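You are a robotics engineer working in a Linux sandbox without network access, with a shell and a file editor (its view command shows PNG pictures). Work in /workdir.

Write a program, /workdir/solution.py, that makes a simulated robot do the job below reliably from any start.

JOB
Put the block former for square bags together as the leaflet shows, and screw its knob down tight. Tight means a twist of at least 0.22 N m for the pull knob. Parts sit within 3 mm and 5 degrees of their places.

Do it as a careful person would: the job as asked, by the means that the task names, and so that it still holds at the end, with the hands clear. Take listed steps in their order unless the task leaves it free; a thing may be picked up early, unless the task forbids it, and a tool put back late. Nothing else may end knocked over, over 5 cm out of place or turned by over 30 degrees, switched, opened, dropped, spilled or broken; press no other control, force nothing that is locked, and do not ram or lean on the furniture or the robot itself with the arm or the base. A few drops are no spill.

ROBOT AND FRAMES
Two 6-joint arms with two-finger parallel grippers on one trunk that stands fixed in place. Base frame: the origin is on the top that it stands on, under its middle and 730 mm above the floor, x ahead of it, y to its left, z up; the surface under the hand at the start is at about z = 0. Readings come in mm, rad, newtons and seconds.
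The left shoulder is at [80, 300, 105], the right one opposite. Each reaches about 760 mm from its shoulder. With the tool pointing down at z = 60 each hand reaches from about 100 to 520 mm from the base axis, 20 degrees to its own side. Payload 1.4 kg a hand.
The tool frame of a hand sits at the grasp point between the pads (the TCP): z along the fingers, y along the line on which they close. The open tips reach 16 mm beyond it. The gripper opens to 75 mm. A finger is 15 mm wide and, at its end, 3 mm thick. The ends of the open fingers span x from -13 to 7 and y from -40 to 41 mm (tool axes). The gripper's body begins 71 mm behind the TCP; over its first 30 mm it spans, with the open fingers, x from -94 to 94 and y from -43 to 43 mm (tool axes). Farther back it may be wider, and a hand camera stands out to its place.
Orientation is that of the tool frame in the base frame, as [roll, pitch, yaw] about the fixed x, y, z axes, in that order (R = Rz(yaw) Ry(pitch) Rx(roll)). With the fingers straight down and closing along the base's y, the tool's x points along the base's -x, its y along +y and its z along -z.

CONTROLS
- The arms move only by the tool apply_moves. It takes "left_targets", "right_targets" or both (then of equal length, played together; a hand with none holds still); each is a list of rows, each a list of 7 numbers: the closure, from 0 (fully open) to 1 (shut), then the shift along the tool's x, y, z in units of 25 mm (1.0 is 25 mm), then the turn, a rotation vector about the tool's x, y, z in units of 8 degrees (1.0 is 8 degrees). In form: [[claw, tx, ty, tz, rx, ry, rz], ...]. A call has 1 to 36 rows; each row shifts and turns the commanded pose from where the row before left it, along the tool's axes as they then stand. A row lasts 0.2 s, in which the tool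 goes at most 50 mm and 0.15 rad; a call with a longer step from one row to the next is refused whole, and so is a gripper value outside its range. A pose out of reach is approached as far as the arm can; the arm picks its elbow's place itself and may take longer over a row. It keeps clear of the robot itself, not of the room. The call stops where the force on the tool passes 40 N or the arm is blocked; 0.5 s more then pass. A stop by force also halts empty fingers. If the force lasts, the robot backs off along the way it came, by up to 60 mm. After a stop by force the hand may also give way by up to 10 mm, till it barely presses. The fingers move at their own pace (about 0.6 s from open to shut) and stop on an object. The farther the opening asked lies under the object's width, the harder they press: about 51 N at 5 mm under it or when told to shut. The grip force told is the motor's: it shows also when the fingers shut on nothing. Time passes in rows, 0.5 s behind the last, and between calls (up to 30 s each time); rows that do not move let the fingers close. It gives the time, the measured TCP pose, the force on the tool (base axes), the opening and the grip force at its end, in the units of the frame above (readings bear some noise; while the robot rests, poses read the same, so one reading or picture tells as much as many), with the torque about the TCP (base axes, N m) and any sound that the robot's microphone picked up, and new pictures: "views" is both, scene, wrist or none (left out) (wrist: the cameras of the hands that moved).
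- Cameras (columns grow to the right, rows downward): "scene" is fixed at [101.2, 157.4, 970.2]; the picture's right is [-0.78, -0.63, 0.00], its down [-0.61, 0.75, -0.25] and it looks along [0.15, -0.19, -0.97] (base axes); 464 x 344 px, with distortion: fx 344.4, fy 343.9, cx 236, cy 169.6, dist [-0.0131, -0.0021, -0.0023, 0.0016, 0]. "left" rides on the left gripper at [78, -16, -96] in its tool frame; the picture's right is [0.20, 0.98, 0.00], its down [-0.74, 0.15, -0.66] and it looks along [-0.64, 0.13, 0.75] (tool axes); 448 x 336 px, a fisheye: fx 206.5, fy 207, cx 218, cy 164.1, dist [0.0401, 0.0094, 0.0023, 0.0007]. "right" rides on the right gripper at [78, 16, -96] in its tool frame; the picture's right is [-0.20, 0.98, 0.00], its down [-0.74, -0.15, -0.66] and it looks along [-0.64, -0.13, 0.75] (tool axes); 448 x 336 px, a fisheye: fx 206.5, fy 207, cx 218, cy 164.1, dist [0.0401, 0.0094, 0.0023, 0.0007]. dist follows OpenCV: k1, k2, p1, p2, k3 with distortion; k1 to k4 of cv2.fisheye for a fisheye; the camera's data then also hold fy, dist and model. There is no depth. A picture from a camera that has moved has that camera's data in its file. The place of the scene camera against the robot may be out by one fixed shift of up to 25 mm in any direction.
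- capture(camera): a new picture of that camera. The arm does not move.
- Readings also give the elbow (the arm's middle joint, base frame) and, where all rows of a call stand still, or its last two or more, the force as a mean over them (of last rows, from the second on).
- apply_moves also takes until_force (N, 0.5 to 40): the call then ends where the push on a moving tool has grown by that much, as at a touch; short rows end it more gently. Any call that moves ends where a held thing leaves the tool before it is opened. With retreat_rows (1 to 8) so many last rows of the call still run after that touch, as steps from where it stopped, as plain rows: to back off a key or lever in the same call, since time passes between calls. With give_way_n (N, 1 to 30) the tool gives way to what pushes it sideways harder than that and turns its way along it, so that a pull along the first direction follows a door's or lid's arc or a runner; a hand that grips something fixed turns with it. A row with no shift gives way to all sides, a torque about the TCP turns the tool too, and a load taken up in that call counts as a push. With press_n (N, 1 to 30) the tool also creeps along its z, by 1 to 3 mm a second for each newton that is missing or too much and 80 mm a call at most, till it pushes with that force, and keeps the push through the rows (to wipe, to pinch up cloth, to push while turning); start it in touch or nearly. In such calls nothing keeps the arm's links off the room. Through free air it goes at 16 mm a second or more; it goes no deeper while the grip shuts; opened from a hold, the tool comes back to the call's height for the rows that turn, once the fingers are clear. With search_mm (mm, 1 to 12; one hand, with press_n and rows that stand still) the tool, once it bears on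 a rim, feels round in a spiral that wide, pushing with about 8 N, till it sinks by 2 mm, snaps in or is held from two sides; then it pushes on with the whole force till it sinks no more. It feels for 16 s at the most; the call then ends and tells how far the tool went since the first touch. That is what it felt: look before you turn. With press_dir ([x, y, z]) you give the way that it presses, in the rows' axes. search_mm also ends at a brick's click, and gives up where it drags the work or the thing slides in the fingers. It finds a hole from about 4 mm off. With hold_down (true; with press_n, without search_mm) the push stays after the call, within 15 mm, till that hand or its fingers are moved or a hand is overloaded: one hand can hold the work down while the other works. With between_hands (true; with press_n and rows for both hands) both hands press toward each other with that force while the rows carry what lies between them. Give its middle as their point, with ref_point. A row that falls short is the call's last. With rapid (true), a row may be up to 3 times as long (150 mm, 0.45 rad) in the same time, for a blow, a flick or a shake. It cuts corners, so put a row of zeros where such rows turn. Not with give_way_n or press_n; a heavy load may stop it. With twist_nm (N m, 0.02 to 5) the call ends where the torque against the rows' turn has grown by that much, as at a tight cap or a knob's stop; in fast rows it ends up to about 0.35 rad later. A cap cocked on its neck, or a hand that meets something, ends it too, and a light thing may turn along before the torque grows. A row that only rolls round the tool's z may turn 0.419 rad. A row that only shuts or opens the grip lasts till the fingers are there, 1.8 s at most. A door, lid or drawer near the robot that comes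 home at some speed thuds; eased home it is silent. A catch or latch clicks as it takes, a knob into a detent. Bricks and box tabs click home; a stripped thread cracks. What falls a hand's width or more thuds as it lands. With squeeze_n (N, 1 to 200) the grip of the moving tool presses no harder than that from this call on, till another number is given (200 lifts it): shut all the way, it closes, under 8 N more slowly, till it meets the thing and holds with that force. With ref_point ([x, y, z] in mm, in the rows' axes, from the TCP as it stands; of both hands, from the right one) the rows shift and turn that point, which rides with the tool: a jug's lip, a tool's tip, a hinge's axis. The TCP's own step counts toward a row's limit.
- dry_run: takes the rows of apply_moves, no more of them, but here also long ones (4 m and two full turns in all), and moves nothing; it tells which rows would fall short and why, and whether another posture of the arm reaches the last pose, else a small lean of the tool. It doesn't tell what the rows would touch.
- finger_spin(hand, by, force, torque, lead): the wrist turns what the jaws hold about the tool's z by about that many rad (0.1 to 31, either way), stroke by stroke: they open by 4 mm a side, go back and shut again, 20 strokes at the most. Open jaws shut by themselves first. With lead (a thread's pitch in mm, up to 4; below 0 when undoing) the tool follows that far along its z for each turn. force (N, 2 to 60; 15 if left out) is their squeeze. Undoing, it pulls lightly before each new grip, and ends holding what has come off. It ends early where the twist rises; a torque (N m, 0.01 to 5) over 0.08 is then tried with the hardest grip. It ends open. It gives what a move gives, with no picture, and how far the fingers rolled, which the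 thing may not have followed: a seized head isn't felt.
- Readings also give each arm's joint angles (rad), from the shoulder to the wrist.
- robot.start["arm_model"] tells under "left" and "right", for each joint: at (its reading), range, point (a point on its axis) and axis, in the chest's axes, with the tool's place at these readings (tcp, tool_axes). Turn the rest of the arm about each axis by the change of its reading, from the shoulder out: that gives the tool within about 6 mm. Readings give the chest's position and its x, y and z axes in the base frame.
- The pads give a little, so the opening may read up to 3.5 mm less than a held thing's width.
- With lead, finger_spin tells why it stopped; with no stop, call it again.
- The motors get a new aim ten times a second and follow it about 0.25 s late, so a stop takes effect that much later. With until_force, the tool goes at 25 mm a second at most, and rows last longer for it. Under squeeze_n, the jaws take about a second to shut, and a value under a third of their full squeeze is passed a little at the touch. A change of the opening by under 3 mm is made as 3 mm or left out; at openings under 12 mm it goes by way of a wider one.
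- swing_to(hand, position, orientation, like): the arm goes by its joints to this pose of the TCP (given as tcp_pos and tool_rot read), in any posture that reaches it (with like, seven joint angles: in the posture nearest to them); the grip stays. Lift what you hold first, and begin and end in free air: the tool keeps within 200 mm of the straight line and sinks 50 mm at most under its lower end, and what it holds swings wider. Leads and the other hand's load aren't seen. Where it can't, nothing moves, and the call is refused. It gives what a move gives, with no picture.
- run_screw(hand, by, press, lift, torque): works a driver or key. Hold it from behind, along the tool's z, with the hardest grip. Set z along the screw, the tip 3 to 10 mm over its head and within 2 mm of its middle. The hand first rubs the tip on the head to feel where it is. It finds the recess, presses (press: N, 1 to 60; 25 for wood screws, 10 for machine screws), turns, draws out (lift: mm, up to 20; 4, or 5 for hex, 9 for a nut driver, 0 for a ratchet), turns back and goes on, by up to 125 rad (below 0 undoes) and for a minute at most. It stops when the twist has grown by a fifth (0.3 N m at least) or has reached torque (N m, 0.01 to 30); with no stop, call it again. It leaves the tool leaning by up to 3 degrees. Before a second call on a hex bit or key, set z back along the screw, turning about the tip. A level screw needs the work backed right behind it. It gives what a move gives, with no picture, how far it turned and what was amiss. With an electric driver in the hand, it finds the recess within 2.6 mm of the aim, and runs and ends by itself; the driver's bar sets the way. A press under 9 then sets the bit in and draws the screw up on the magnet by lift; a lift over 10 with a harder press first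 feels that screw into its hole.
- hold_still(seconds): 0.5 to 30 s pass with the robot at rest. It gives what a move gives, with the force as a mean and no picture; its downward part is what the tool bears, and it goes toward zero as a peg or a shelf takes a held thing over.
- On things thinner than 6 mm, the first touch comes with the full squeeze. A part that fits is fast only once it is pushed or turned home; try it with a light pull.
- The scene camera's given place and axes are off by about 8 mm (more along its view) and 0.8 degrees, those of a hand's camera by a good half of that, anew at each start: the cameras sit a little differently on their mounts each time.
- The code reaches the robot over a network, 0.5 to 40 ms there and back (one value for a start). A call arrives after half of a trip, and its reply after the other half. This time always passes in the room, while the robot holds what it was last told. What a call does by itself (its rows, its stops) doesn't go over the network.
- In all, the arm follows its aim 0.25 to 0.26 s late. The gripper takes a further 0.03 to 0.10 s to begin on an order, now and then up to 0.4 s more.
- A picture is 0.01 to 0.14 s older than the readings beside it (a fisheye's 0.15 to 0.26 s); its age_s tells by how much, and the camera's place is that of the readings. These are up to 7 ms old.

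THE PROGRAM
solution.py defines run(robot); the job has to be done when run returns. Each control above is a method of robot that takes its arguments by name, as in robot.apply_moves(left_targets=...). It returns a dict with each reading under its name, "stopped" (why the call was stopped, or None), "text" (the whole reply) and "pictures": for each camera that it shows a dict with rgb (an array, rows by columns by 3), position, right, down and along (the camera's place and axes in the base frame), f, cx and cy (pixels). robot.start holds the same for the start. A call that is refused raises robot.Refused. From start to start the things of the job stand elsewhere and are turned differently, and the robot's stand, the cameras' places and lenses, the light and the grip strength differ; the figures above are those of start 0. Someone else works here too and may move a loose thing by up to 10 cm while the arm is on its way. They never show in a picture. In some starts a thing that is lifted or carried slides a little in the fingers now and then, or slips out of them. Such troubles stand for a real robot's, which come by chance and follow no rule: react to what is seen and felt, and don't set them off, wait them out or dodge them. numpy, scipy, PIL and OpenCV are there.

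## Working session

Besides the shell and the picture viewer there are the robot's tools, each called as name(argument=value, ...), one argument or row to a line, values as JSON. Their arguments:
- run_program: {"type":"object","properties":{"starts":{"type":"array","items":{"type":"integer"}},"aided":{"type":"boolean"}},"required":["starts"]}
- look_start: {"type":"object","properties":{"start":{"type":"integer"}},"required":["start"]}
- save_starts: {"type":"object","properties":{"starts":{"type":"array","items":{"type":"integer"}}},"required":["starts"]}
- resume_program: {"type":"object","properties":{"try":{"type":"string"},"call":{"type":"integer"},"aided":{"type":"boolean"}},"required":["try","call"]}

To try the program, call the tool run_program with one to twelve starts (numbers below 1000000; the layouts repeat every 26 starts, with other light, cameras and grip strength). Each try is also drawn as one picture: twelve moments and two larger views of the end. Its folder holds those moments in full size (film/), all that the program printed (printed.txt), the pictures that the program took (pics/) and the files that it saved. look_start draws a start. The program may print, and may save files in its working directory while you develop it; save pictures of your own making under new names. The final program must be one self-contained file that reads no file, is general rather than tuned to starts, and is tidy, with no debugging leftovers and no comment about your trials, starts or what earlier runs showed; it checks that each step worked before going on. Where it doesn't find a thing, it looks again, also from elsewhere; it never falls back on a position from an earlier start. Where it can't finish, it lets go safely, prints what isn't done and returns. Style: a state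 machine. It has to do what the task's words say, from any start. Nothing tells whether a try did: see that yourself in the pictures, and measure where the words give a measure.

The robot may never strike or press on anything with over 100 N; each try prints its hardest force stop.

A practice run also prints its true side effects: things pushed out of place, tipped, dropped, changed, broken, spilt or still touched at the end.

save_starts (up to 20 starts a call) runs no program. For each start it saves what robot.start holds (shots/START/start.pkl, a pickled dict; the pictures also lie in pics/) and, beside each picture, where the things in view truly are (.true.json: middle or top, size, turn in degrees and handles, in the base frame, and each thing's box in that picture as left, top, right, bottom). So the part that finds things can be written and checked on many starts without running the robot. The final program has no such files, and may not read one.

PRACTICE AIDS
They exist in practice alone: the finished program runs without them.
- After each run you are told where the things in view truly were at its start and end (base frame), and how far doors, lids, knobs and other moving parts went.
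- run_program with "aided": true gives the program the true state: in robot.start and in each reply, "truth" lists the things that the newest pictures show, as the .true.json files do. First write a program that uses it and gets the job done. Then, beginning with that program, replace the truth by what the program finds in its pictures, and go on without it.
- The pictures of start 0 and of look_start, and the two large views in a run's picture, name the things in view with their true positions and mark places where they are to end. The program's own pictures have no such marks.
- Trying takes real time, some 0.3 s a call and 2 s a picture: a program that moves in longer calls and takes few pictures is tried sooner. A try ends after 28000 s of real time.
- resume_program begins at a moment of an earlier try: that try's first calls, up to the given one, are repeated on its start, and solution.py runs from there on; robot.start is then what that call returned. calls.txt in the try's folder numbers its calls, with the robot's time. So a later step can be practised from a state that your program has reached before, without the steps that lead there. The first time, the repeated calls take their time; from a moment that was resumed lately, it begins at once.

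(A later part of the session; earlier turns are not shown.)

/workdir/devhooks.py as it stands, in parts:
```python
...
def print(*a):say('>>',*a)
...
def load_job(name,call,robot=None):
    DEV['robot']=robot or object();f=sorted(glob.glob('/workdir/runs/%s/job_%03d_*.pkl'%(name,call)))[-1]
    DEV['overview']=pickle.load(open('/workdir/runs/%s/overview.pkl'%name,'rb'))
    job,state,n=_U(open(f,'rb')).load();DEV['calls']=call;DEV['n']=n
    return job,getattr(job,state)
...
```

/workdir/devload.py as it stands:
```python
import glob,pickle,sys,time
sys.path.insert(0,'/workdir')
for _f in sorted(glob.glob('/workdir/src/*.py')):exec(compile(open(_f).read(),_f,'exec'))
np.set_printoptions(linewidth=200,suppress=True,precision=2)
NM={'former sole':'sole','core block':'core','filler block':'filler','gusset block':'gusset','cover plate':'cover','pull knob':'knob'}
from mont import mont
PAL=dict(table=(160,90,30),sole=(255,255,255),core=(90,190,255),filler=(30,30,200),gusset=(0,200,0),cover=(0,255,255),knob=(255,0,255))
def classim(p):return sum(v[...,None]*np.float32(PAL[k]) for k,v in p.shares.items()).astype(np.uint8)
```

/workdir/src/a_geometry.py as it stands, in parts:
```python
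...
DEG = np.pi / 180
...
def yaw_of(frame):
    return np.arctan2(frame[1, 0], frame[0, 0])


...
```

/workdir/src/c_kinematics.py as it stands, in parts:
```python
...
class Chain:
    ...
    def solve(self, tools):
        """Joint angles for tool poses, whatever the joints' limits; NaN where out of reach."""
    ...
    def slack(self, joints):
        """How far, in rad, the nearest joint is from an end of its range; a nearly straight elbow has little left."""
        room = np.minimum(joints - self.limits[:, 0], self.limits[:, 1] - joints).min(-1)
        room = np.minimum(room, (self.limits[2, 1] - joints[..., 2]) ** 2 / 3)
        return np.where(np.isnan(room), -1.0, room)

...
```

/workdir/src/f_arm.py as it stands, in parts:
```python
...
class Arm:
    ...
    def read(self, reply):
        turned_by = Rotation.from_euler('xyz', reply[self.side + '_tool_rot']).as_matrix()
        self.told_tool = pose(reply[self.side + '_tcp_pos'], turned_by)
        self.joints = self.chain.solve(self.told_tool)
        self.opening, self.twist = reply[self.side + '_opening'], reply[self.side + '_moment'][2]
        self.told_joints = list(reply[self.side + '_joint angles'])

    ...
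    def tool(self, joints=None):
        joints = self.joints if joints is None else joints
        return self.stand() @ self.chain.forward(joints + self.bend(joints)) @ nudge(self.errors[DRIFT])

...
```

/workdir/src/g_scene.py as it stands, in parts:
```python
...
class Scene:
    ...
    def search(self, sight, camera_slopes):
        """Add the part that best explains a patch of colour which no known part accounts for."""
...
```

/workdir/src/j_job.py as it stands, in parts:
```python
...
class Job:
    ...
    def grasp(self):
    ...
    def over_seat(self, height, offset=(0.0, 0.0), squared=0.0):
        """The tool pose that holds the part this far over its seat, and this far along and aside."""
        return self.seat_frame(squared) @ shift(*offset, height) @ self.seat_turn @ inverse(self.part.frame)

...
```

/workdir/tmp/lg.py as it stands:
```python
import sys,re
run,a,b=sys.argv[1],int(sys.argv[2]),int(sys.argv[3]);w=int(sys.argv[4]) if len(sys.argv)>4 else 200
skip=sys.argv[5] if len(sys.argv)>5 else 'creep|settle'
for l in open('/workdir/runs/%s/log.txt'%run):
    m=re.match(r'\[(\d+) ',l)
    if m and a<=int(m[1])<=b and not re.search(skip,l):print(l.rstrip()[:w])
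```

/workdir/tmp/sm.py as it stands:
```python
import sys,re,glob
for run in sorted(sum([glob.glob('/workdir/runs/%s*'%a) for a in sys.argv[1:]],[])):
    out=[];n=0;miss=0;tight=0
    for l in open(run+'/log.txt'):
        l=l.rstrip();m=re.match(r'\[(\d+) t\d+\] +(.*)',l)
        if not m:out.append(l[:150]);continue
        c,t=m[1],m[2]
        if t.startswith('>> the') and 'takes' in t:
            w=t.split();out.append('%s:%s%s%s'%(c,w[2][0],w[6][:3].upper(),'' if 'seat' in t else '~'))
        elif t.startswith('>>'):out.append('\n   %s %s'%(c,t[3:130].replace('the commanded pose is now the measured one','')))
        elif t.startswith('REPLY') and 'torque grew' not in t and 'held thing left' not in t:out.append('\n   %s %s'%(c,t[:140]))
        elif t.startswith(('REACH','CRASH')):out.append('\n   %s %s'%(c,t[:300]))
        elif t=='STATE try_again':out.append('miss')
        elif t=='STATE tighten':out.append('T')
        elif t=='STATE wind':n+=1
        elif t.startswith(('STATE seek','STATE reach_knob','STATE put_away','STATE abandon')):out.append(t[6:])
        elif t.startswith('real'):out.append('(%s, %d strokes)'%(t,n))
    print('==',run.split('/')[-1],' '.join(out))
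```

```bash
cd /workdir; ls runs; python3 tmp/sm.py 025 | cut -c1-420
```

```text
004_start0
005_start26
006_start13
007_start7
008_start19
009_start0
010_start0
013_start0
014_start0
014_start2
015_start0
015_start10
015_start2
016_start1
016_start5
016_start7
016_start8
017_start1
018_start1
019_start1
020_start1
021_start1
022_start1
024_start32
024_start35
024_start38
024_start41
025_start42
025_start43
025_start44
025_start45
025_start46
025_start47
025_start48
025_start49
025_start50
025_start51
025_start52
025_start53
026_start55
026_start58
== 025_start42 39:lSOL 63:lCOR miss 123:lFIL 163:lFIL miss miss miss 269:rGUS 316:lGUS 363:rCOV 
   371 REACH ["right hand out of reach, approached as far as the arm can: row 3 (row 3: the arm would meet the robot's body; short by 4.0 mm and 0.0 rad)"] 
   371 grasp: the right arm stopped: out of reach 378:rCOV 
   383 REACH ["right hand out of reach, approached as far as the arm can: row 4 (row 4: the arm would meet the robot's body; short by 3.0 mm and 0.017 rad)"] 
   383 grasp: the right arm stopped: out of reach 390:rCOV 
   399 REACH ["right hand out of reach, approached as far as the arm can: row 2 (row 2: the arm would meet the robot's body; short by 4.0 mm and 0.0 rad)"] 
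   399 grasp: the right arm stopped: out of reach 406:rCOV 
   417 REACH ["right hand out of reach, approached as far as the arm can: row 2 (row 2: the arm would meet the robot's body; short by 4.0 mm and 0.0 rad)"] 
   417 grasp: the right arm stopped: out of reach 424:rCOV 
   429 REACH ["right hand out of reach, approached as far as the arm can: row 3 (row 3: the arm would meet the robot's body; short by 8.0 mm and 0.017 rad)"] 
   429 grasp: the right arm stopped: out of reach 435:rCOV~ 
   446 REACH ["right hand out of reach, approached as far as the arm can: row 2 (row 2: the arm would meet the robot's body; short by 4.0 mm and 0.0 rad)"] 
   446 grasp: the right arm stopped: out of reach 453:rCOV~ 
   462 REACH ["right hand out of reach, approached as far as the arm can: row 3 (row 3: the arm would meet the robot's body; short by 3.0 mm and 0.017 rad)"] 
   462 grasp: the right arm stopped: out of reach 469:rCOV~ 
   477 REACH ["right hand out of reach, approached as far as the arm can: row 3 (row 3: the arm would meet the robot's body; short by 3.0 mm and 0.017 rad)"] 
   477 grasp: the right arm stopped: out of reach 484:rCOV~ 509:lCOV 545:lKNO T 
   707 The former is put together, and its knob is tight with 0.49 N m. (real 1320 s cpu 115, 13 strokes)
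== 025_start43 39:lSOL 63:lCOR 111:lFIL 151:lFIL~ 175:lFIL 215:lGUS 265:rGUS~ 290:lGUS 337:lCOV 370:lKNO 
   507 wind: the former is not seen under the hand reach_knob T 
   542 The former is put together, and its knob is tight with 0.43 N m. (real 1097 s cpu 85, 15 strokes)
== 025_start44 39:lSOL 63:lCOR miss 134:lFIL 
   149 bring: the left arm stopped: stopped in row 5 (left hand): the held thing left the tool; the commanded pose is now the measured 
   151 the filler has slipped out of the hand 160:lFIL 
   175 bring: the left arm stopped: stopped in row 6 (left hand): the held thing left the tool; the commanded pose is now the measured 
   177 the filler has slipped out of the hand 185:lFIL~ 210:lFIL~ 234:lFIL 288:rFIL~ 313:lFIL 356:lGUS 
   377 align: a pose is out of reach for the left arm put_away 389:lGUS 433:lGUS 
   476 release: the gusset is not seen where it was put seek 491:rGUS~ 517:lGUS miss miss miss miss miss 654:lCOV 694:lKNO~ 
   716 release: the knob is not seen where it was put 
   721 plan: the knob cannot be taken seek 
   724 plan: the knob cannot be taken seek 
   726 plan: the knob cannot be taken seek 
   728 plan: the knob cannot be taken seek 
   731 plan: the knob cannot be taken seek 
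   733 plan: the knob cannot be taken seek 
   735 plan: the knob cannot be taken seek 
   737 plan: the knob cannot be taken seek 
   739 plan: the knob cannot be taken seek 
   741 plan: the knob cannot be taken seek 
   744 plan: the knob cannot be taken seek 
   746 plan: the knob cannot be taken seek 
   748 plan: the knob cannot be taken seek 
   751 plan: the knob cannot be taken seek 
   753 plan: the knob cannot be taken seek 
   755 plan: the knob cannot be taken seek 
   757 plan: the knob cannot be taken seek 
   759 plan: the knob cannot be taken seek 
   761 plan: the knob cannot be taken seek 
   764 Not done: the knob is not in place; the knob is not screwed down tight (real 1435 s cpu 247, 0 strokes)
== 025_start45 39:lSOL 63:lCOR 
   122 the core does not sit right 122:lCOR 145:lFIL 191:lFIL 245:lGUS miss 306:lGUS~ 309:lGUS~ 
   315 grasp: the gusset is no longer seen 320:lGUS~ 344:lGUS 347:rGUS 397:lCOV 455:lKNO T 
   628 The former is put together, and its knob is tight with 0.54 N m. (real 1224 s cpu 96, 13 strokes)
== 025_start46 41:rSOL 65:rCOR 122:rFIL 165:lFIL 207:lGUS 254:lGUS 301:rCOV~ 326:rCOV 359:rKNO miss T 
   560 The former is put together, and its knob is tight with 0.44 N m. (real 1153 s cpu 91, 14 strokes)
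== 025_start47 39:lFIL~ 63:lSOL 87:lCOR 134:rFIL 183:lFIL 224:lGUS 268:rGUS 328:lCOV 365:lKNO miss T 
   543 The former is put together, and its knob is tight with 0.46 N m. (real 1132 s cpu 89, 13 strokes)
== 025_start48 39:lSOL 63:lCOR 
   110 the core does not sit right 110:lCOR 134:lFIL 174:rFIL 214:lGUS 257:rGUS~ 282:lGUS 331:rCOV miss miss miss miss miss miss 
   412 try_again: the cover does not go in put_away 424:lCOV 461:rKNO miss miss T 
   679 The former is put together, and its knob is tight with 0.45 N m. (real 1298 s cpu 118, 15 strokes)
== 025_start49 39:rSOL 63:lCOR 118:lFIL miss miss miss miss 221:lFIL 264:rGUS miss miss miss 370:lGUS miss 440:rCOV miss 485:rKNO T 
   639 The former is put together, and its knob is tight with 0.50 N m. (real 1282 s cpu 111, 13 strokes)
== 025_start50 39:lSOL 63:rCOR 107:rFIL 153:lFIL~ 178:lFIL 225:rGUS 266:rGUS~ 290:rGUS 337:rCOV 372:rKNO T 
   520 tighten: the former is not seen under the hand reach_knob 
   530 reach_knob: the former is not seen where it should be reach_knob T 
   551 tighten: the former is not seen under the hand reach_knob T 
   585 The former is put together, and its knob is tight with 0.44 N m. (real 1147 s cpu 84, 16 strokes)
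== 025_start51 31:lCOV~ 56:lSOL 80:lCOR~ 104:lCOR 146:lFIL 192:lFIL 241:rGUS~ 266:lGUS 311:rGUS~ 336:lGUS 390:lCOV 429:lKNO T 
   568 tighten: the former is not seen under the hand reach_knob T 
   602 The former is put together, and its knob is tight with 0.43 N m. (real 1150 s cpu 89, 14 strokes)
== 025_start52 39:lSOL 63:lCOR 106:lFIL 147:lFIL miss 207:lGUS 249:rGUS miss 314:rCOV 355:lKNO 
   362 grasp: the knob is no longer seen 367:lKNO T 
   539 The former is put together, and its knob is tight with 0.44 N m. (real 1118 s cpu 89, 14 strokes)
== 025_start53 seek 46:lSOL 
   62 set_down: the left arm stopped: stopped in row 6 (left hand): the held thing left the tool; the commanded pose is now the measu 
   64 the sole has slipped out of the hand 69:rSOL 94:rCOR miss miss 176:rFIL 216:lFIL 263:rGUS 308:lGUS 355:lCOV 
   371 bring: the left arm stopped: stopped in row 6 (left hand): the held thing left the tool; the commanded pose is now the measured 
   373 the cover has slipped out of the hand 378:rCOV 
   385 grasp: the cover is no longer seen 390:lCOV 425:rKNO miss 
   473 align: a pose is out of reach for the right arm put_away 485:lKNO T 
   634 The former is put together, and its knob is tight with 0.45 N m. (real 1315 s cpu 157, 13 strokes)
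```

View /workdir/runs/026_start55/film.png

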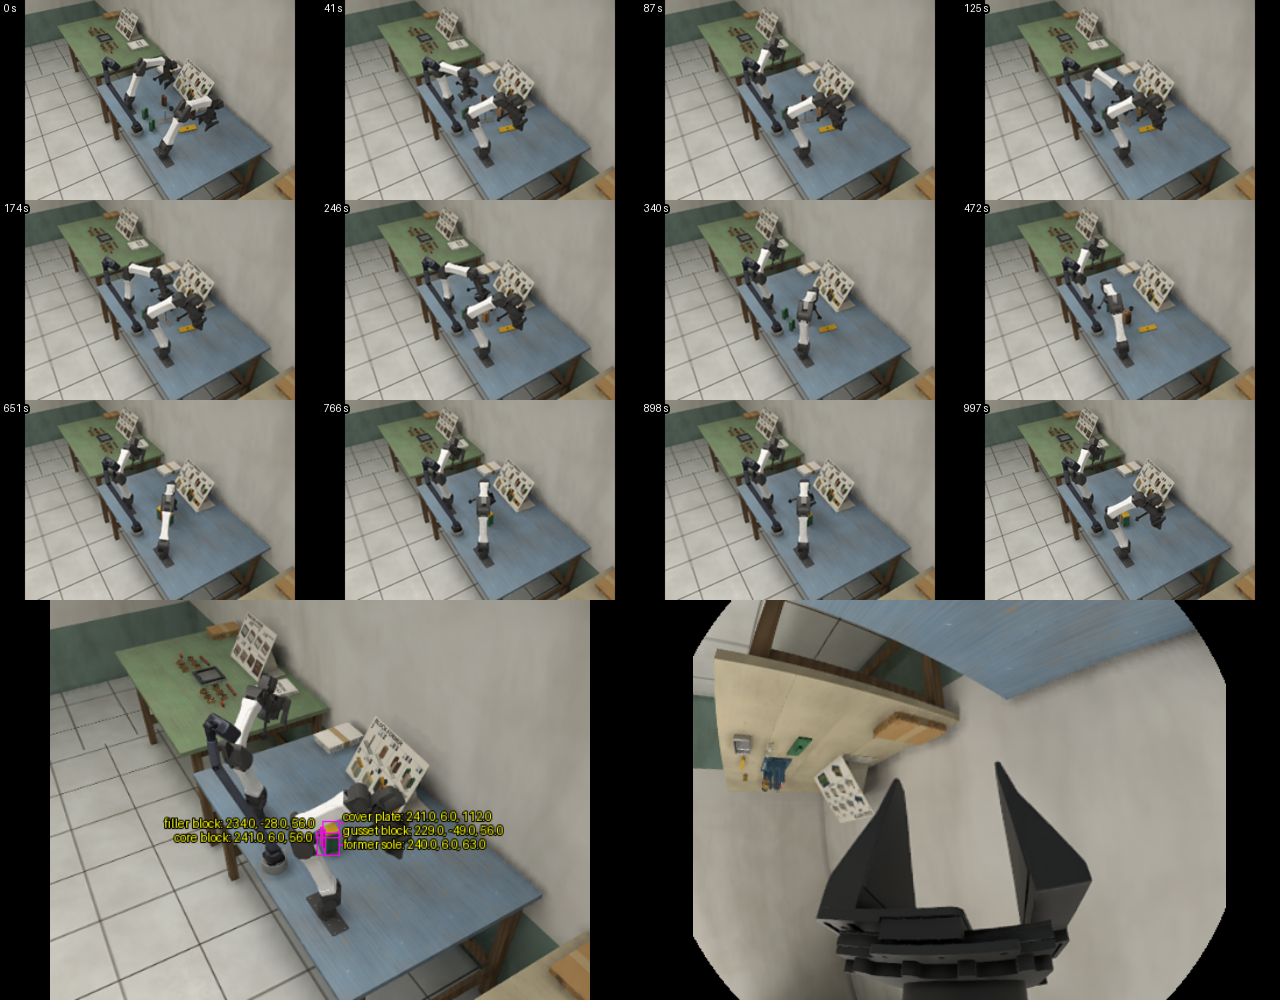

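```bash
cd /workdir; python3 tmp/lg.py 025_start44 433 480 260 'settle'; echo; python3 tmp/lg.py 025_start44 694 721 220 'settle'
```

```text
[433 t804] look 87 l gus= s0.78 c0.98 u1, fil= s0.76 c0.70 u1, gus s0.92 c0.95 u0, cor= s0.95 c0.89 u1, sol= s0.82 c0.45 u2, fil= s0.89 c0.72 u0
[433 t804]   MISFIT ccor[0.6, 1.2, 0.3] ffil[0.7, 1.0, 0.2] sfil[0.7, 0.7, 0.2] sgus[1.2, 0.9, 0.2] | TRUE gus(-56,-1,56|0) fil(-35,-1,56|0) cor(1,-0,56|0) fil(37,0,56|0)
[433 t804] STATE plan
[433 t804] >> the left hand takes the gusset to its seat
[433 t804] STATE approach
[436 t809] look 88 l gus= s0.80 c0.98 u1, fil= s0.82 c0.77 u1, cor= s0.92 c0.82 u4, gus s0.89 c0.93 u1, fil= s0.91 c0.87 u0
[436 t809] STATE grasp
[438 t814]   creep True 2 1.3,-0.5,2.1 -0.3,1,0.6
[439 t814] look 89 l gus= s0.76 c0.98 u1, fil= s0.78 c0.80 u0, cor= s0.93 c0.85 u2, gus s0.88 c0.95 u1, fil= s0.88 c0.76 u0
[443 t819]   creep True 4 -1.2,-0.8,0.9 1,-0.5,2 -0.9,0.9,-2.4 0.7,-0.4,1.5
[446 t823]   creep True 2 0.2,2.5,-0.6 0.9,-0.7,0.4
[447 t824] look 90 l gus= s0.72 c0.98 u4, gus* s0.84 c0.89 u1, fil= s0.80 c0.77 u1, cor= s0.93 c0.77 u0, sol= FAIL s0.37 c-7.36 u3, fil= s0.87 c0.79 u1
[447 t824] STATE bring
[449 t831] look 91 l gus* s0.84 c0.94 u4 est [ 27.   62.5 131.7] yaw 0.3 | true [ 26.7  59.8 130.9] yaw 0 tilt 4
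[451 t833] look 92 l gus* s0.85 c0.97 u0, fil= s0.88 c0.76 u1 est [ 14.9  57.  101.7] yaw -0.5 | true [ 14.5  56.2 101. ] yaw 0 tilt 2
[453 t837]   creep True 2 2.9,-5,7 -2.4,-0.3,-3.7
[453 t837] STATE align
[454 t839]   creep True 1 -0.8,-3.3,-0.5
[459 t850] look 93 l gus* s0.85 c0.94 u1, fil= s0.89 c0.90 u2 est [ 23.3  -0.6 105.5] yaw 0.3 | true [ 22.9  -1.1 104.9] yaw 1 tilt 1
[459 t850] STATE insert
[463 t856]   creep True 4 1.8,-4.4,-0.4 2.5,-5,0 2.2,-5.4,0.1 2.5,-5.7,1.3
[469 t864]   creep False 8 3.7,-5.7,2.3 4.3,-6,2.1 4.5,-6.3,3.1 5.1,-6.3,3.3 3,-7.6,4 3.6,-7.7,4.6
[472 t867]   creep True 2 0.5,-0,4.8 0.4,-0.5,6.3
[472 t867]   inserted gusset left 0.3 misses 0
[472 t867] STATE release
[476 t872] look 94 l fil= FAIL s0.47 c0.81 u0, cor= s0.59 c0.90 u0, fil= s0.90 c0.87 u7, gus= FAIL s0.13 c-0.71 u3
[476 t872] >> release: the gusset is not seen where it was put
[476 t872]   MISFIT ccor[0.2, 1.2, 0.3] ffil[1.3, 1.0, 0.3] sfil[0.4, 0.8, 0.3] sgus[0.6, 1.0, 0.1] fgus[2.7, 0.0, 0.3] | TRUE gus(-56,-1,56|0) fil(-35,-1,56|0) cor(1,-0,56|0) fil(35,-0,56|0)
[476 t872] STATE recover
[479 t876] STATE review

[694 t1280] look 139 l cov= s0.97 c0.98 u0, gus= FAIL s0.52 c0.90 u0
[694 t1280]   MISFIT ccor[0.3, 1.0, 0.3] ffil[0.5, 1.1, 0.7] sfil[0.2, 0.5, 0.2] sgus[0.1, 0.6, 0.2] fgus[0.7, 0.6, 0.6] ccov[0.9, -0.0, 0.2] | TRUE gus(-56,-1,56|0) fil(-35,-1,56|0) cov(0,1,112|1) cor(1,-0,56|0) fil(37,
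[694 t1280] STATE plan
[694 t1280] >> the left hand takes the knob to a free spot
[694 t1280] STATE approach
[697 t1290] look 140 l kno s0.95 c0.34 u3
[697 t1290] STATE grasp
[699 t1293]   creep True 2 -0.8,1.1,1 0.9,0.5,3
[700 t1293] look 141 l kno s0.91 c0.50 u1
[704 t1298]   creep True 4 -0.7,-0.2,-1.5 -1.3,-0.5,-1.3 -0.1,0.7,-0.6 -0.9,-0.7,-0.4
[707 t1302]   creep True 2 1.6,0.4,-0.7 0.1,0.4,0.7
[708 t1303] look 142 l kno* s0.59 c0.80 u1
[708 t1303] STATE set_down
[710 t1310] look 143 l kno* s0.60 c0.76 u4, cor= s0.65 c0.44 u0, sol= FAIL s0.00 c-0.33 u0, fil= FAIL s0.74 c0.25 u0, gus= s0.85 c0.42 u2
[711 t1318]   creep False 3 -1.1,-1.1,12.5
[712 t1320]   creep True 1 -0.2,-2.2,30.1
[712 t1320] STATE release
[716 t1324]   FORGET knob [307. -21.  18.] None
[716 t1324] look 144 l cov= s0.90 c0.94 u5, kno FAIL s0.13 c-0.69 u37, cor= s0.74 c0.64 u5, fil= s0.79 c0.76 u1, fil= s0.73 c0.82 u5, gus= s0.90 c0.94 u1, sol= FAIL s0.37 c-0.25 u1, gus= s0.86 c0.91 u6, NEW kno[362, 2, 1
[716 t1324] >> release: the knob is not seen where it was put
[716 t1324]   MISFIT ccor[0.3, 1.0, 0.4] ffil[0.7, 1.2, 1.6] sfil[0.2, 0.6, 0.6] sgus[1.0, 0.6, 1.1] fgus[1.0, 0.7, 0.9] ccov[1.3, 0.1, 0.2] | TRUE gus(-56,-1,56|0) fil(-35,-1,56|0) cov(0,1,112|1) cor(1,-0,56|0) fil(37,0
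[716 t1324] STATE recover
[719 t1330] STATE review
[721 t1336] look 145 l cov= s0.98 c0.99 u0, gus= s0.76 c0.96 u1
[721 t1336]   FORGET knob [307. -21.  18.] None
[721 t1336] STATE plan
[721 t1336] >> plan: the knob cannot be taken
[721 t1336] STATE recover
[721 t1336] STATE seek
```

```bash
cd /workdir; cat tmp/rp.py tmp/al.py tmp/plan2.py tmp/ends.py
```

```text
exec(open('/workdir/devload.py').read());exec(open('/workdir/devhooks.py').read());print=builtins.print
def say(*a):print(*a)
def sight_of(job,run,n,side):
    d=pickle.load(open('/workdir/runs/%s/look_%03d.pkl'%(run,n),'rb'));arm=[a for a in job.rig.arms if a.side[0]==side][0]
    arm.told_tool=Picture(d['pic'],arm.cast).told_pose@inverse(arm.told_mount);arm.joints=arm.chain.solve(arm.told_tool);arm.opening=d['opening']
    return Sight(arm,d['pic']),d
import sys,re,glob,numpy as np,collections
np.set_printoptions(precision=1,suppress=True)
rows=[]
for run in sorted(sum([glob.glob('/workdir/runs/%s*'%a) for a in sys.argv[1:]],[])):
    last=None;st=None
    for l in open(run+'/log.txt'):
        m=re.search(r'look (\d+) (\w) (\w+)\*.* est \[(.*?)\] yaw (\S+) \| true \[(.*?)\] yaw (\S+) tilt (\S+)',l)
        if m:last=(int(m[1]),m[2],m[3],np.array(m[4].split(),float),float(m[5]),np.array(m[6].split(),float),float(m[7]),m[8])
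        m=re.search(r'STATE (\w+)',l)
        if m:
            if st in('insert','start_thread') and last and m[1] in('try_again','release','wind'):rows.append((run[-2:],m[1]=='try_again')+last);last=None
            st=m[1]
for r in rows:
    if r[1] or '-a' in sys.argv:print(r[0],'MISS' if r[1] else 'ok  ',r[2],r[3],r[4],'est',r[5],r[6],'true',r[7],r[8],'tilt',r[9])
for k in('cor','fil','gus','cov','kno'):
    for s in 'lr':
        R=[r for r in rows if r[4]==k and r[3]==s]
        if R:
            d=np.array([(r[7]-r[5])*[np.sign(r[5][0]) if k in('fil','gus') else 1,np.sign(r[5][0]) if k in('fil','gus') else 1,1] for r in R]);print(k,s,len(R),'miss',sum(r[1] for r in R),'mean',d.mean(0),'sd',d.std(0))
exec(open('/workdir/tmp/plan.py').read().split("def go(s)")[0])
def go(a):
    kind,way,seed=a;rng=np.random.default_rng(seed);s=int(rng.integers(26))
    rig,sc=make(s);P=Planner(sc);P.choose_site();out=[];t=time.time()
    try:
        while True:
            todo=[x.kind for n,x in SEATS.items() if n not in sc.seated];m=P.next_move(todo[0])
            if todo[0]==kind and m.seat:break
            if m.seat:m.part.frame=P.site@SEATS[m.seat].place;m.part.seat=m.seat;sc.seated[m.seat]=m.part
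            else:m.part.frame=m.spot
        part=m.part;o=part.frame[:2,3].copy();room=P.rooms(part)[0];n=len(sc.seated)
        for _ in range(500):
            xy=o+(P.site[:2,3]-o)*rng.uniform(0,.6)+rng.normal(0,50,2)
            F=upright(*xy,rng.uniform(0,6.28))@resting_poses(kind,30)[way][0]
            if room.gaps(carry(F,part.shape.points)+20*UP,0).min()>3:break
        part.frame=F;g=room.gaps(carry(F,part.shape.points)+20*UP,0).min();t=time.time()
        for _ in range(6):
            m=P.next_move(kind);c=P.pick_costs(m.part)[rig.arms.index(m.arm),[g_ is m.grasp for g_ in grasps_for(m.part.kind)].index(True)]
            out.append('%s%s:%s%s c%.0f'%('' if m.seat else 'UP ' if is_standing(m.part.kind,m.spot) else 'LAY ',m.part.kind[:3]+"'"*(m.part is not part),m.arm.side[0],desc(m.grasp),c))
            if m.seat:
                m.part.frame=P.site@SEATS[m.seat].place;m.part.seat=m.seat;sc.seated[m.seat]=m.part
                if m.part is part:break
            else:m.part.frame=m.spot
        else:out.append('LOOP')
    except Trouble as e:out.append('TROUBLE '+str(e))
    print(kind,way,seed,xy.round(),'gap %.0f'%g,' | '.join(out),'%.0fs'%(time.time()-t),flush=True)
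from multiprocessing import Pool
N=int(sys.argv[1]);K=sys.argv[2:] or SHAPES
Pool(2).map(go,[(k,w,100*w+i+1000*list(SHAPES).index(k)) for k in K for w in range(1,len(UNDERSIDES[k])) for i in range(N)],1)
import pickle,glob,sys,numpy as np
NM={'former sole':'sole','core block':'core','filler block':'filler','gusset block':'gusset','cover plate':'cover','pull knob':'knob'}
def rel(truth):
    s=[t for t in truth if t['name']=='former sole']
    if not s:return ''
    s=s[0];a=np.radians(s['yaw']);R=np.array([[np.cos(a),np.sin(a)],[-np.sin(a),np.cos(a)]]);out=[]
    for t in truth:
        if t['name'] in NM and t is not s:
            d=R@(np.array(t['centre'][:2])-s['centre'][:2])
            if abs(d[0])<75 and abs(d[1])<15 and t['centre'][2]>53:out.append((d[0],'%s(%.0f,%.0f,%.0f|%.0f)'%(NM[t['name']][:3],d[0],d[1],t['centre'][2],(t['yaw']-s['yaw']+90)%180-90)))
    return ' '.join(o[1] for o in sorted(out))
if __name__=='__main__':
  for d in sys.argv[1:]:
    print(d);last=None
    for f in sorted(glob.glob(d+'/look_*.pkl')):
        L=pickle.load(open(f,'rb'))
        if any(p[2] for p in L['parts']):continue
        r=rel(L['truth'] or [])
        if r and r.count('(')!=last:print('  ',f[-7:-4],r);last=r.count('(')
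```

```bash
cd /workdir; cat > tmp/ins.py <<'EOF'
import sys,re,glob,numpy as np
for run in sorted(sum([glob.glob('/workdir/runs/%s*'%a) for a in sys.argv[1:]],[])):
    L=open(run+'/log.txt').read().split('\n');kind=''
    for i,l in enumerate(L):
        m=re.search(r'>> the (\w+) hand takes the (\w+)',l)
        if m:kind=m[1][0]+m[2][:3]
        if 'STATE insert' in l:
            j=i+1;cr=[]
            while 'STATE' not in L[j]:
                if 'creep' in L[j]:cr.append(L[j].split('creep ')[1])
                j+=1
            s=[x for x in L[i-3:i] if 'settle' in x]
            n=len(s[-1].split('miss')[1].split())-1 if s else -1
            print(run[-2:],l.split()[0],kind,'MISS' if 'try_again' in L[j] else 'ok  ',n,s[-1].split()[-1] if n>0 else '-','|',' '.join(cr[0].split()[2:]) if cr else '')
EOF
python3 tmp/ins.py 025_start4[2-9] | cut -c1-130
```

```text
42 [89 lcor MISS 1 0.4,0.2,0.1 | 0.8,-0.8,1.2 0.9,-0.8,1.8 1.2,-1,6.4
42 [105 lcor ok   2 0.4,-0.1,-0.3 | -0,0.6,0.4 -0,0.9,0.7 0.8,1.2,0.4 1.3,1.3,1.2
42 [147 lfil ok   2 -0.1,-0.2,-0 | 0.2,0.3,0.1 0.5,-0.1,0.5 0.5,0.3,-1.2 1.1,0.4,-1.3
42 [199 lfil MISS 2 -0.2,-0.3,-0.8 | 0,-1.4,2.9 0.3,-1.3,7.8
42 [215 lfil MISS 3 -0.1,0.2,0.2 | 0.4,0.2,2.6 0.3,0.3,7.5
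42 [233 lfil MISS 5 0.3,0.4,0.8 | 0.9,0.2,2.5 0.9,0.3,7.6
42 [253 lfil ok   1 0.3,-0.4,0.5 | 0.5,0.3,-0.2 0.5,0.4,1.8 0.3,0.2,1.1 0.2,-0,-0
42 [300 rgus ok   3 0.2,-0.2,1 | 0.2,-0.3,-1.6 0.9,-0.5,-0.7 1,-0.9,-0.6 1.4,-0.7,-0.3
42 [343 lgus ok   3 0.5,0.3,0.5 | 0.8,0.5,-0.5 1.6,1,-0.4 1.7,1.2,0.2 1.5,1.4,0
42 [535 lcov ok   3 -0.3,-0.3,-0.1 | -0.1,-0.1,2.5 0.2,-0.3,0.7 0.9,0.7,-0.7 1,0.6,-1.1
43 [93 lcor ok   4 -0.3,-0.4,0.1 | 0,0.2,0.3 0.3,-0.1,0 0.4,0.7,-0.3 0.1,0.4,0.5
43 [135 lfil ok   2 0.4,-0.1,1.2 | 0.6,0.2,0 0.3,-0.1,0.2 0.4,0.6,-0.7 0.5,1,-0.2
43 [199 lfil ok   2 -0.4,-0.4,1.1 | 0.2,-0.3,0.1 -0.1,0.7,-0.9 -0.3,0,0 0.3,-0.2,-0.1
43 [249 lgus ok   2 -0.3,0,-0.5 | -0.6,0.7,0.2 0.1,0.4,0.6 0.6,0,1.4 0.5,0.9,0.9
43 [317 lgus ok   4 0.6,0,-0.3 | -0,-0.3,0.3 0.5,-0.9,-1.6 0.4,-0.1,0.1 0.2,0.4,-0.6
43 [360 lcov ok   1 0.4,0.2,0.1 | 0.2,-0,0.3 -0.1,0.5,0.4 0.6,0.3,-0.1 0.3,0.5,-1.3
44 [97 lcor MISS 2 -0.4,-0.1,0.1 | 1.1,-1.4,4.9
44 [116 lcor ok   5 -0.5,0.5,0.6 | -1.1,0.1,-0.1 -0.1,0.5,0.2 -0,1.1,1.3 0,1.2,-0.3
44 [272 lfil ok   1 -0.5,0.1,0.1 | -0.6,0,-0.5 0.1,0.5,0.1 0.6,0.3,0.7 1.5,0.4,0.5
44 [340 lfil ok   2 0.4,0.4,-0.3 | 0.9,-0.7,0.4 1.8,-0.6,-1.5 1.5,0.2,-2.5 2,0.1,1.5
44 [417 lgus ok   2 -0.1,-0.1,-0.4 | 0.2,0.1,-0.5 0.5,-0,0.4 0.4,-0.1,-0.2 0.1,0.1,-1.5
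44 [459 lgus ok   4 0.3,-0.3,-0.1 | 1.8,-4.4,-0.4 2.5,-5,0 2.2,-5.4,0.1 2.5,-5.7,1.3
44 [548 lgus MISS 2 -0.1,-0.3,0.9 | 1.1,-1,3.1 1.4,-2.4,7.9
44 [563 lgus MISS 1 0.1,0.4,-0.4 | 1.8,-0.6,2.5 2.1,-2.1,7.7
44 [583 lgus MISS 3 0.3,0.4,0.4 | -0.1,-1.2,2.5 0.3,-2.1,7.4
44 [606 lgus MISS 8 0.1,0,-1.2 | 0.6,-1.5,2.6 1.2,-2.6,7.4
44 [619 lgus MISS 2 -0.6,-0,0.7 | 0.4,-0,3.7 1.2,-3,7.5
44 [634 lgus ok   4 0.6,-0.2,0.1 | 0.1,-0.2,0.6 0.4,-0.1,1 0.2,-0.4,1.6 0.6,-0.1,0.4
44 [684 lcov ok   8 0.1,-0.1,1.4 | 0.3,0.3,-2.9 0.1,1.1,1 0.7,0.8,-2.3 1,0.9,-3.4
45 [105 lcor ok   2 0.5,-0,0.4 | 0.7,0.9,-0.4 1.2,1.1,-1 1.8,1.4,-0.2 0.6,1.5,0
45 [136 lcor ok   -1 - | 0.8,0.9,1.3 -0.7,0.6,0.8 0.3,0.2,1.4 0.2,0,4.4 0.8,-0.8,9
45 [175 lfil ok   5 -0.7,-0.3,0.7 | 0.4,-0.3,-2.1 0,0.3,1.4 0.6,0.2,-0.8 1.2,-0,-1.4
45 [229 lfil ok   6 -0.1,-0.4,-0.8 | -0.7,-0.8,1.4 -1,-1.6,0.9 -0.4,-0.7,-1.9 -0.5,-0.1,-3.7
45 [275 lgus MISS 8 -0.4,-0,-1.4 | 0.1,-1.3,3 0.7,-1.3,7.3
45 [290 lgus ok   4 -0.1,0.2,-0.5 | -0.2,-0,-1.2 0.2,-0.2,1.1 0.2,-0.2,-0.2 0.6,-0.5,-0.5
45 [377 rgus ok   3 -0.3,0.2,0.3 | 0.1,-0.3,-1.3 -0.6,0.4,0.4 -0.4,0.4,-1.9 -0.4,-0.3,0.5
45 [445 lcov ok   3 0,-0.5,1.3 | 0.4,0.6,-1.9 0.9,1.4,-2.1 1.8,0.6,-1.4 1.4,0.6,-2.4
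46 [104 rcor ok   2 -0.3,-0.3,-1.1 | 0.9,0,1 0.1,-0.4,1.2 0.1,-0.6,0.7 0.7,-1.1,0.1
46 [149 rfil ok   5 0.7,0.2,-0.1 | -0.1,1.1,0.6 -0.3,0.8,0.8 0.3,0.6,-0.8 0.3,-0.3,0.3
46 [191 lfil ok   1 0,-0.1,0.1 | 0.3,0.5,-0.1 -0.4,-0,-0.9 0,0.7,0.4 0.5,0.2,0.5
46 [238 lgus ok   7 0.1,0.2,1.3 | 0.6,-0.6,0.1 -0.1,0.1,0.8 0.4,0.1,-0.3 0.2,-0.5,0.2
46 [281 lgus ok   5 0.1,0,-0.1 | 0.4,-0.9,1.2 0.3,0.3,0.3 0.6,0.8,-0.1 0.9,0.7,0.8
46 [349 rcov ok   1 -0.1,0.2,-0.1 | 0.8,0.1,-0 0.2,0.4,-0.9 -0.6,-0,-0.8 -0.1,0.2,0
47 [116 lcor ok   3 0.6,-0.3,-0.4 | -1.1,-0.2,0.6 -0.1,0.2,-0.1 -0.4,0.6,0.5 -0.2,0.4,-0.4
47 [167 rfil ok   5 -0.6,-0.3,1.4 | 0.3,0.4,1.5 0.1,0.4,3.2 0.6,0.6,3.7 0.7,1.9,2.1
47 [208 lfil ok   2 0,0.3,1.2 | 0.5,0.9,0.9 0.4,1.2,-0.5 0.7,0.8,0.1 0.7,0.8,0.7
47 [252 lgus ok   1 0.3,0.2,-0.6 | -0.1,0.7,0.4 -0.1,-0.1,-0.1 -0.2,-0.3,0.1 -0.3,-0.1,0.2
47 [307 rgus ok   6 0,-0.3,-1.6 | 0.2,0.7,1.2 -0.3,0.7,2 -0.6,0.1,0.1 0,0.1,0.1
47 [355 lcov ok   2 0,-0.2,0.4 | 0.6,-1.2,-0.4 0.3,-1,0.5 -0,-0.4,-0.9 -0.2,-0.5,-0.4
48 [92 lcor ok   4 0.4,0.1,0.9 | 1,-0.2,-0.8 0.5,0.4,-0.2 0.6,0.9,-0.8 0.2,0.8,-0.5
48 [124 lcor ok   -1 - | 0.1,-4.4,5.3
48 [158 lfil ok   2 0.1,-0.3,0.4 | -0.4,0.1,0.4 -0.7,0.7,-0.1 -0.5,-0.2,-1.3 0.3,0.3,1.2
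48 [198 rfil ok   1 0.4,0.1,0.6 | 0.6,-0.2,-1.5 0.2,-0.5,-1.1 0.2,-0.4,-0.9 0.2,0.1,-0.1
48 [241 lgus ok   2 -0.5,0,0.2 | -0,0.4,-0.3 0.3,0.4,0.3 0.8,0.4,-1.7 0.3,0.5,-0.1
48 [310 lgus ok   1 0.4,-0.1,-0.3 | 0.7,0.3,0.4 1.3,0.3,0.3 1.2,0.7,0 1.1,0.3,0.7
48 [451 lcov ok   4 0.1,-0.5,0.8 | 0.4,0.1,0.1 0.9,-0.3,-0.7 -1.1,0,-0.6 -1.2,0.1,-0.1
49 [100 lcor ok   4 0.5,-0.4,-0.3 | -0.7,-0.4,0.2 -0.9,-0.6,1.4 -0.5,0.6,0.4 -0.5,0.7,-0.3
49 [144 lfil MISS 4 -0.3,-0.3,-0.3 | 1.7,0,2.9 1.7,0.2,7.5
49 [157 lfil MISS 2 -0.3,0.4,-0.7 | 0.4,-0.6,0.9 0.5,-0.1,2.8 0.2,0.2,5
49 [175 lfil MISS 2 -0.2,0.1,-1.1 | 0.5,-0.9,2.7 0.4,-1,7.8
49 [191 lfil MISS 5 -0.5,0.4,-0 | 0.6,-1.1,2.4 0.7,-0.8,7.5
49 [205 lfil ok   1 0.4,-0.1,1 | -0.1,0.5,-0.1 -0.1,0.4,2.8 0.1,0.8,-0.1 0.2,0.4,-0.2
49 [249 lfil ok   2 -0.2,0.1,-0.7 | -0.4,0.2,1 -0.1,-0,2 -0.1,-0.2,-1.6 -0,0.2,1.3
49 [300 rgus MISS 3 -0.4,0.3,1 | 1,0,3.9 0.8,0.3,8.6
49 [324 rgus MISS 1 -0.4,-0.4,0.1 | 1,-0.3,4.2
49 [339 rgus MISS 5 0.1,-0.2,0.4 | 1.1,0.5,4.1
49 [354 rgus ok   2 0.1,-0.5,0.2 | 0.6,-0,1 1.1,-0.1,0.1 1,-0.7,-2.5 0.5,-0.7,0.1
49 [400 lgus MISS 5 -0.2,0.1,0.6 | 0.4,0.1,3.3 0.1,-0.4,8.1
49 [419 lgus ok   8 -0.6,-0.7,-0.3 | -0.6,-1.5,-0.7 -0.8,-1.7,0.3 -0.7,-1.1,-0.9 -0.8,-0.7,0.8
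49 [475 rcov ok   2 -0.2,-0.2,-0.2 | 1.2,-1.1,2.3 1.3,-0.6,1.8 0.6,-1,1.4 0,-0.3,0.2
```

```bash
cd /workdir; cat > tmp/jl.py <<'EOF'
import pickle,sys,numpy as np
np.set_printoptions(precision=1,suppress=True,linewidth=200)
J=pickle.load(open('/workdir/runs/%s/joints.pkl'%sys.argv[1],'rb'))
for j in J:
    if int(sys.argv[2])<=j['call']<=int(sys.argv[3]):print(j['call'],j['rows'],'moved',(j['after']-j['before'])*1e3,'cmd-after',(j['cmd']-j['after'])*1e3,'F',np.array(j['force']))
EOF
python3 tmp/jl.py 025_start44 452 472;  python3 tmp/lg.py 025_start44 453 460 260 xx; echo; python3 tmp/jl.py 025_start44 541 551
```

```text
452 5 moved [  -6.2    7.6 -127.4   -0.4    2.5    1.9] cmd-after [ -5.7 -49.4  42.3 -20.4  -6.6   2.3] F [ 1.8 -2.5 -1.8]
453 6 moved [ 140.3 -112.9  251.1 -125.7   63.9  126.3] cmd-after [ -0.7 -35.7  10.2 -24.3   8.    5. ] F [ 4.3 -8.1  4.9]
454 6 moved [  0.2   9.6  19.5 -18.   -0.3  -0.7] cmd-after [ -1.8  12.4 -16.7   3.5   3.3   3.2] F [-2.5  6.6 -5. ]
455 11 moved [ -7.4  31.9 -40.5  41.9  -0.5  -0.5] cmd-after [  4.  -18.7  -8.9  -6.7   1.2   2.1] F [-1.3  3.3 -4.7]
456 10 moved [  3.9  39.  -48.3  35.7   1.   -0.1] cmd-after [  3.6 -42.3  20.3 -26.2  -1.4   1.1] F [ 3.8 -8.5  4.5]
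457 10 moved [ -0.5 -39.1  63.8 -32.   -1.4   0.8] cmd-after [  1.8 -23.2 -23.4 -13.6  -0.2  -0.3] F [ 0.4  0.8 -3.6]
458 10 moved [ -0.3   8.7 -20.6   3.    1.4   0. ] cmd-after [  0.6 -16.4 -22.8  -4.   -2.5  -0.2] F [ 1.3 -3.2  1.6]
459 1 moved [ 0.1  1.1 -1.9  0.9  0.   0.1] cmd-after [  0.5 -17.4 -20.9  -4.9  -2.5  -0.2] F [ 0.2 -1.4 -1.4]
460 6 moved [  -0.7  -80.3  185.  -130.9   -1.    -1.6] cmd-after [  0.5 -32.2   0.   -4.5  -1.3  -8.9] F [ 4.8 -9.4  4. ]
461 4 moved [ -0.5 -11.8  40.2 -29.5  -0.1  -0.5] cmd-after [  0.2 -37.7   9.7  -8.3  -1.5  -4.3] F [  4.1 -12.6   5.8]
462 4 moved [  1.5 -23.7  61.8 -42.1   1.3   1. ] cmd-after [ -2.  -30.6  -4.1   1.2  -3.   -3.4] F [  4.7 -10.6   5.5]
463 4 moved [  0.4 -11.8  39.5 -27.7   1.3   2. ] cmd-after [ -2.  -36.3   9.6  -6.   -3.8  -4. ] F [ 3.4 -8.1  3.1]
464 4 moved [ -1.3 -33.  104.6 -76.5  -0.7  -2.3] cmd-after [ -0.2 -31.7   3.6  -1.   -2.2  -9.2] F [ 3.9 -9.5  2.3]
465 4 moved [  0.  -17.6  81.6 -64.   -0.5  -0.8] cmd-after [ -0.6 -35.2   6.6   1.1  -1.5  -4.5] F [  3.6 -11.4   3.8]
466 4 moved [  1.5 -18.3  78.  -64.6   1.9   1.7] cmd-after [ -2.3 -31.2   1.9   8.5  -3.7  -4.7] F [ 1.2 -4.  -0.3]
467 4 moved [ -0.4  -8.4  64.2 -56.8  -1.8  -2.9] cmd-after [ -1.3 -32.9   3.8  11.   -1.  -11.6] F [ 1.4 -5.8 -0.2]
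468 4 moved [  5.7  -4.7  56.2 -52.4  -0.1  -0.4] cmd-after [  3.5 -34.6   8.   11.5  -1.4  -6.7] F [ 5.  -9.1  2.9]
469 4 moved [  0.2  -3.3  59.  -57.6   1.4   1.7] cmd-after [  1.  -34.6   8.4  15.   -3.1  -6.3] F [ 2.7 -5.9  1.1]
470 2 moved [-0.6  0.6  1.1 -1.7  0.8  1.2] cmd-after [ -0.5 -11.5 -14.1  11.7  -2.8  -3.7] F [-1.5  4.  -3.6]
471 3 moved [-0.8 -1.8  8.3 -8.4 -0.2 -0.8] cmd-after [ 0.  -9.4  8.6 -8.8 -2.1 -2.3] F [ 2.2 -4.5  2.4]
472 3 moved [  1.1   2.   22.8 -24.8   0.6   0.9] cmd-after [ -1.6 -12.2  16.1 -15.4  -2.6  -3.3] F [ 2.4 -7.1  4.5]
[453 t837]   creep True 2 2.9,-5,7 -2.4,-0.3,-3.7
[453 t837] STATE align
[454 t839]   creep True 1 -0.8,-3.3,-0.5
[458 t849]   settle miss 0.5 1.9,-0.8,2.9 -0.3,0.5,-3.9 -1.3,2.2,-1.8 0.3,-0.3,-0.1
[459 t850] look 93 l gus* s0.85 c0.94 u1, fil= s0.89 c0.90 u2 est [ 23.3  -0.6 105.5] yaw 0.3 | true [ 22.9  -1.1 104.9] yaw 1 tilt 1
[459 t850] STATE insert

541 11 moved [  4.4 -12.9  14.6  -6.6   1.3   0.8] cmd-after [  2.8 -21.2 -25.2   4.8   4.2   2. ] F [ 4.7 -9.2  5.6]
542 9 moved [ -4.9  16.9 -19.8  11.9  -0.9  -1. ] cmd-after [  4.9 -31.9 -13.7   0.7  10.3   2.8] F [ 3.4 -5.2  0.9]
543 11 moved [  1.9 -14.5   1.4   0.1   1.9   1.5] cmd-after [  5.1 -28.2  -5.7  -3.5   2.8   0.6] F [ 5.  -9.8  6. ]
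544 9 moved [-0.8  4.5  8.  -4.8 -3.8 -1. ] cmd-after [  3.2 -29.   -5.7  -2.9  11.1   2.1] F [  6.2 -10.2   5.5]
545 1 moved [-0.1 -1.   2.1 -1.1 -0.1 -0.1] cmd-after [  3.3 -28.   -7.8  -1.9  11.2   2.2] F [  4.4 -10.3   5.5]
546 9 moved [  0.8 -10.   21.1  -8.4  -3.   -0.8] cmd-after [  6.3 -27.6 -14.2  -3.2   8.3   2.7] F [ 4.4 -6.2  2.1]
547 9 moved [  1.9   7.9 -23.6   9.    3.7   1.1] cmd-after [  5.6 -34.2   0.9 -12.5  10.8   1. ] F [ 4.9 -9.5  4.1]
548 1 moved [ 0.  -2.8  4.5 -3.7  0.8  0.7] cmd-after [  5.6 -31.4  -3.6  -8.7  10.1   0.3] F [ 4.7 -8.9  4.5]
549 5 moved [ -0.4 -33.7  78.1 -56.5   0.2   0.5] cmd-after [  3.2 -27.2  -0.9  -6.8   4.6   0.4] F [ 3.7 -7.2  4.2]
550 4 moved [  0.2 -17.3  32.9 -27.7  -1.    0.2] cmd-after [  1.3 -21.    5.9  -6.8   3.    0.8] F [  5.3 -10.3   6.5]
551 2 moved [ -1.3  19.4 -80.6  54.   -2.   -1.6] cmd-after [  2.   18.7 -27.7  18.7   3.2   2.8] F [-4.3 10.5 -7.4]
```

```bash
cd /workdir; export OMP_NUM_THREADS=1; python3 - <<'EOF'
exec(open('tmp/rp.py').read())
job,st=load_job('025_start44',459)
a=job.arm;print(a.chain.limits.T,a.chain.links,a.chain.reach)
print(a.joints,a.tool()[:3,3],a.chain.slack(a.joints),job.planner.site[:3,3],yaw_of(job.planner.site)/DEG, job.move.grasp.tool)
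for h in (112,104.5,98,93,88,50,0):
    j=a.solve(job.over_seat(h));print(h,j,a.chain.slack(j))
L=a.chain.links;sl=np.arctan2(L[1:3,0],L[1:3,2]);print(sl,sl[0]-sl[1])
EOF
```

```text
[[-2.58 -1.54  0.03 -1.54  0.03 -2.06]
 [ 3.02  2.06  3.05  1.54  3.11  2.06]] [[ 20.     0.   105.  ]
 [ -0.03  -0.   263.99]
 [-60.05   0.   245.09]
 [  0.01  -0.    74.01]] [ 44.02   0.03 166.27]
[1.15 0.7  0.51 1.38 1.58 0.11] [ 256.9  -136.51  205.26] 0.16002761095939433 [226.49 -84.31  -0.33] -59.98022664257404 [[-0.87  0.    0.48  2.5 ]
 [ 0.    1.    0.    0.  ]
 [-0.48  0.   -0.87 87.  ]
 [ 0.    0.    0.    1.  ]]
112 [1.15 0.66 0.56 1.35 1.58 0.11] 0.18649815845468032
104.5 [1.15 0.63 0.66 1.29 1.58 0.11] 0.24993497702057144
98 [1.15 0.6  0.73 1.24 1.58 0.11] 0.29627592190672547
93 [1.15 0.58 0.78 1.21 1.58 0.11] 0.32863738964635303
88 [1.15 0.57 0.83 1.18 1.58 0.11] 0.3589422098790085
50 [1.16 0.51 1.08 0.98 1.58 0.11] 0.5524395884364506
0 [1.16 0.49 1.31 0.77 1.58 0.11] 0.7620570465500228
[-0.   -0.24] 0.2401401892427488
```

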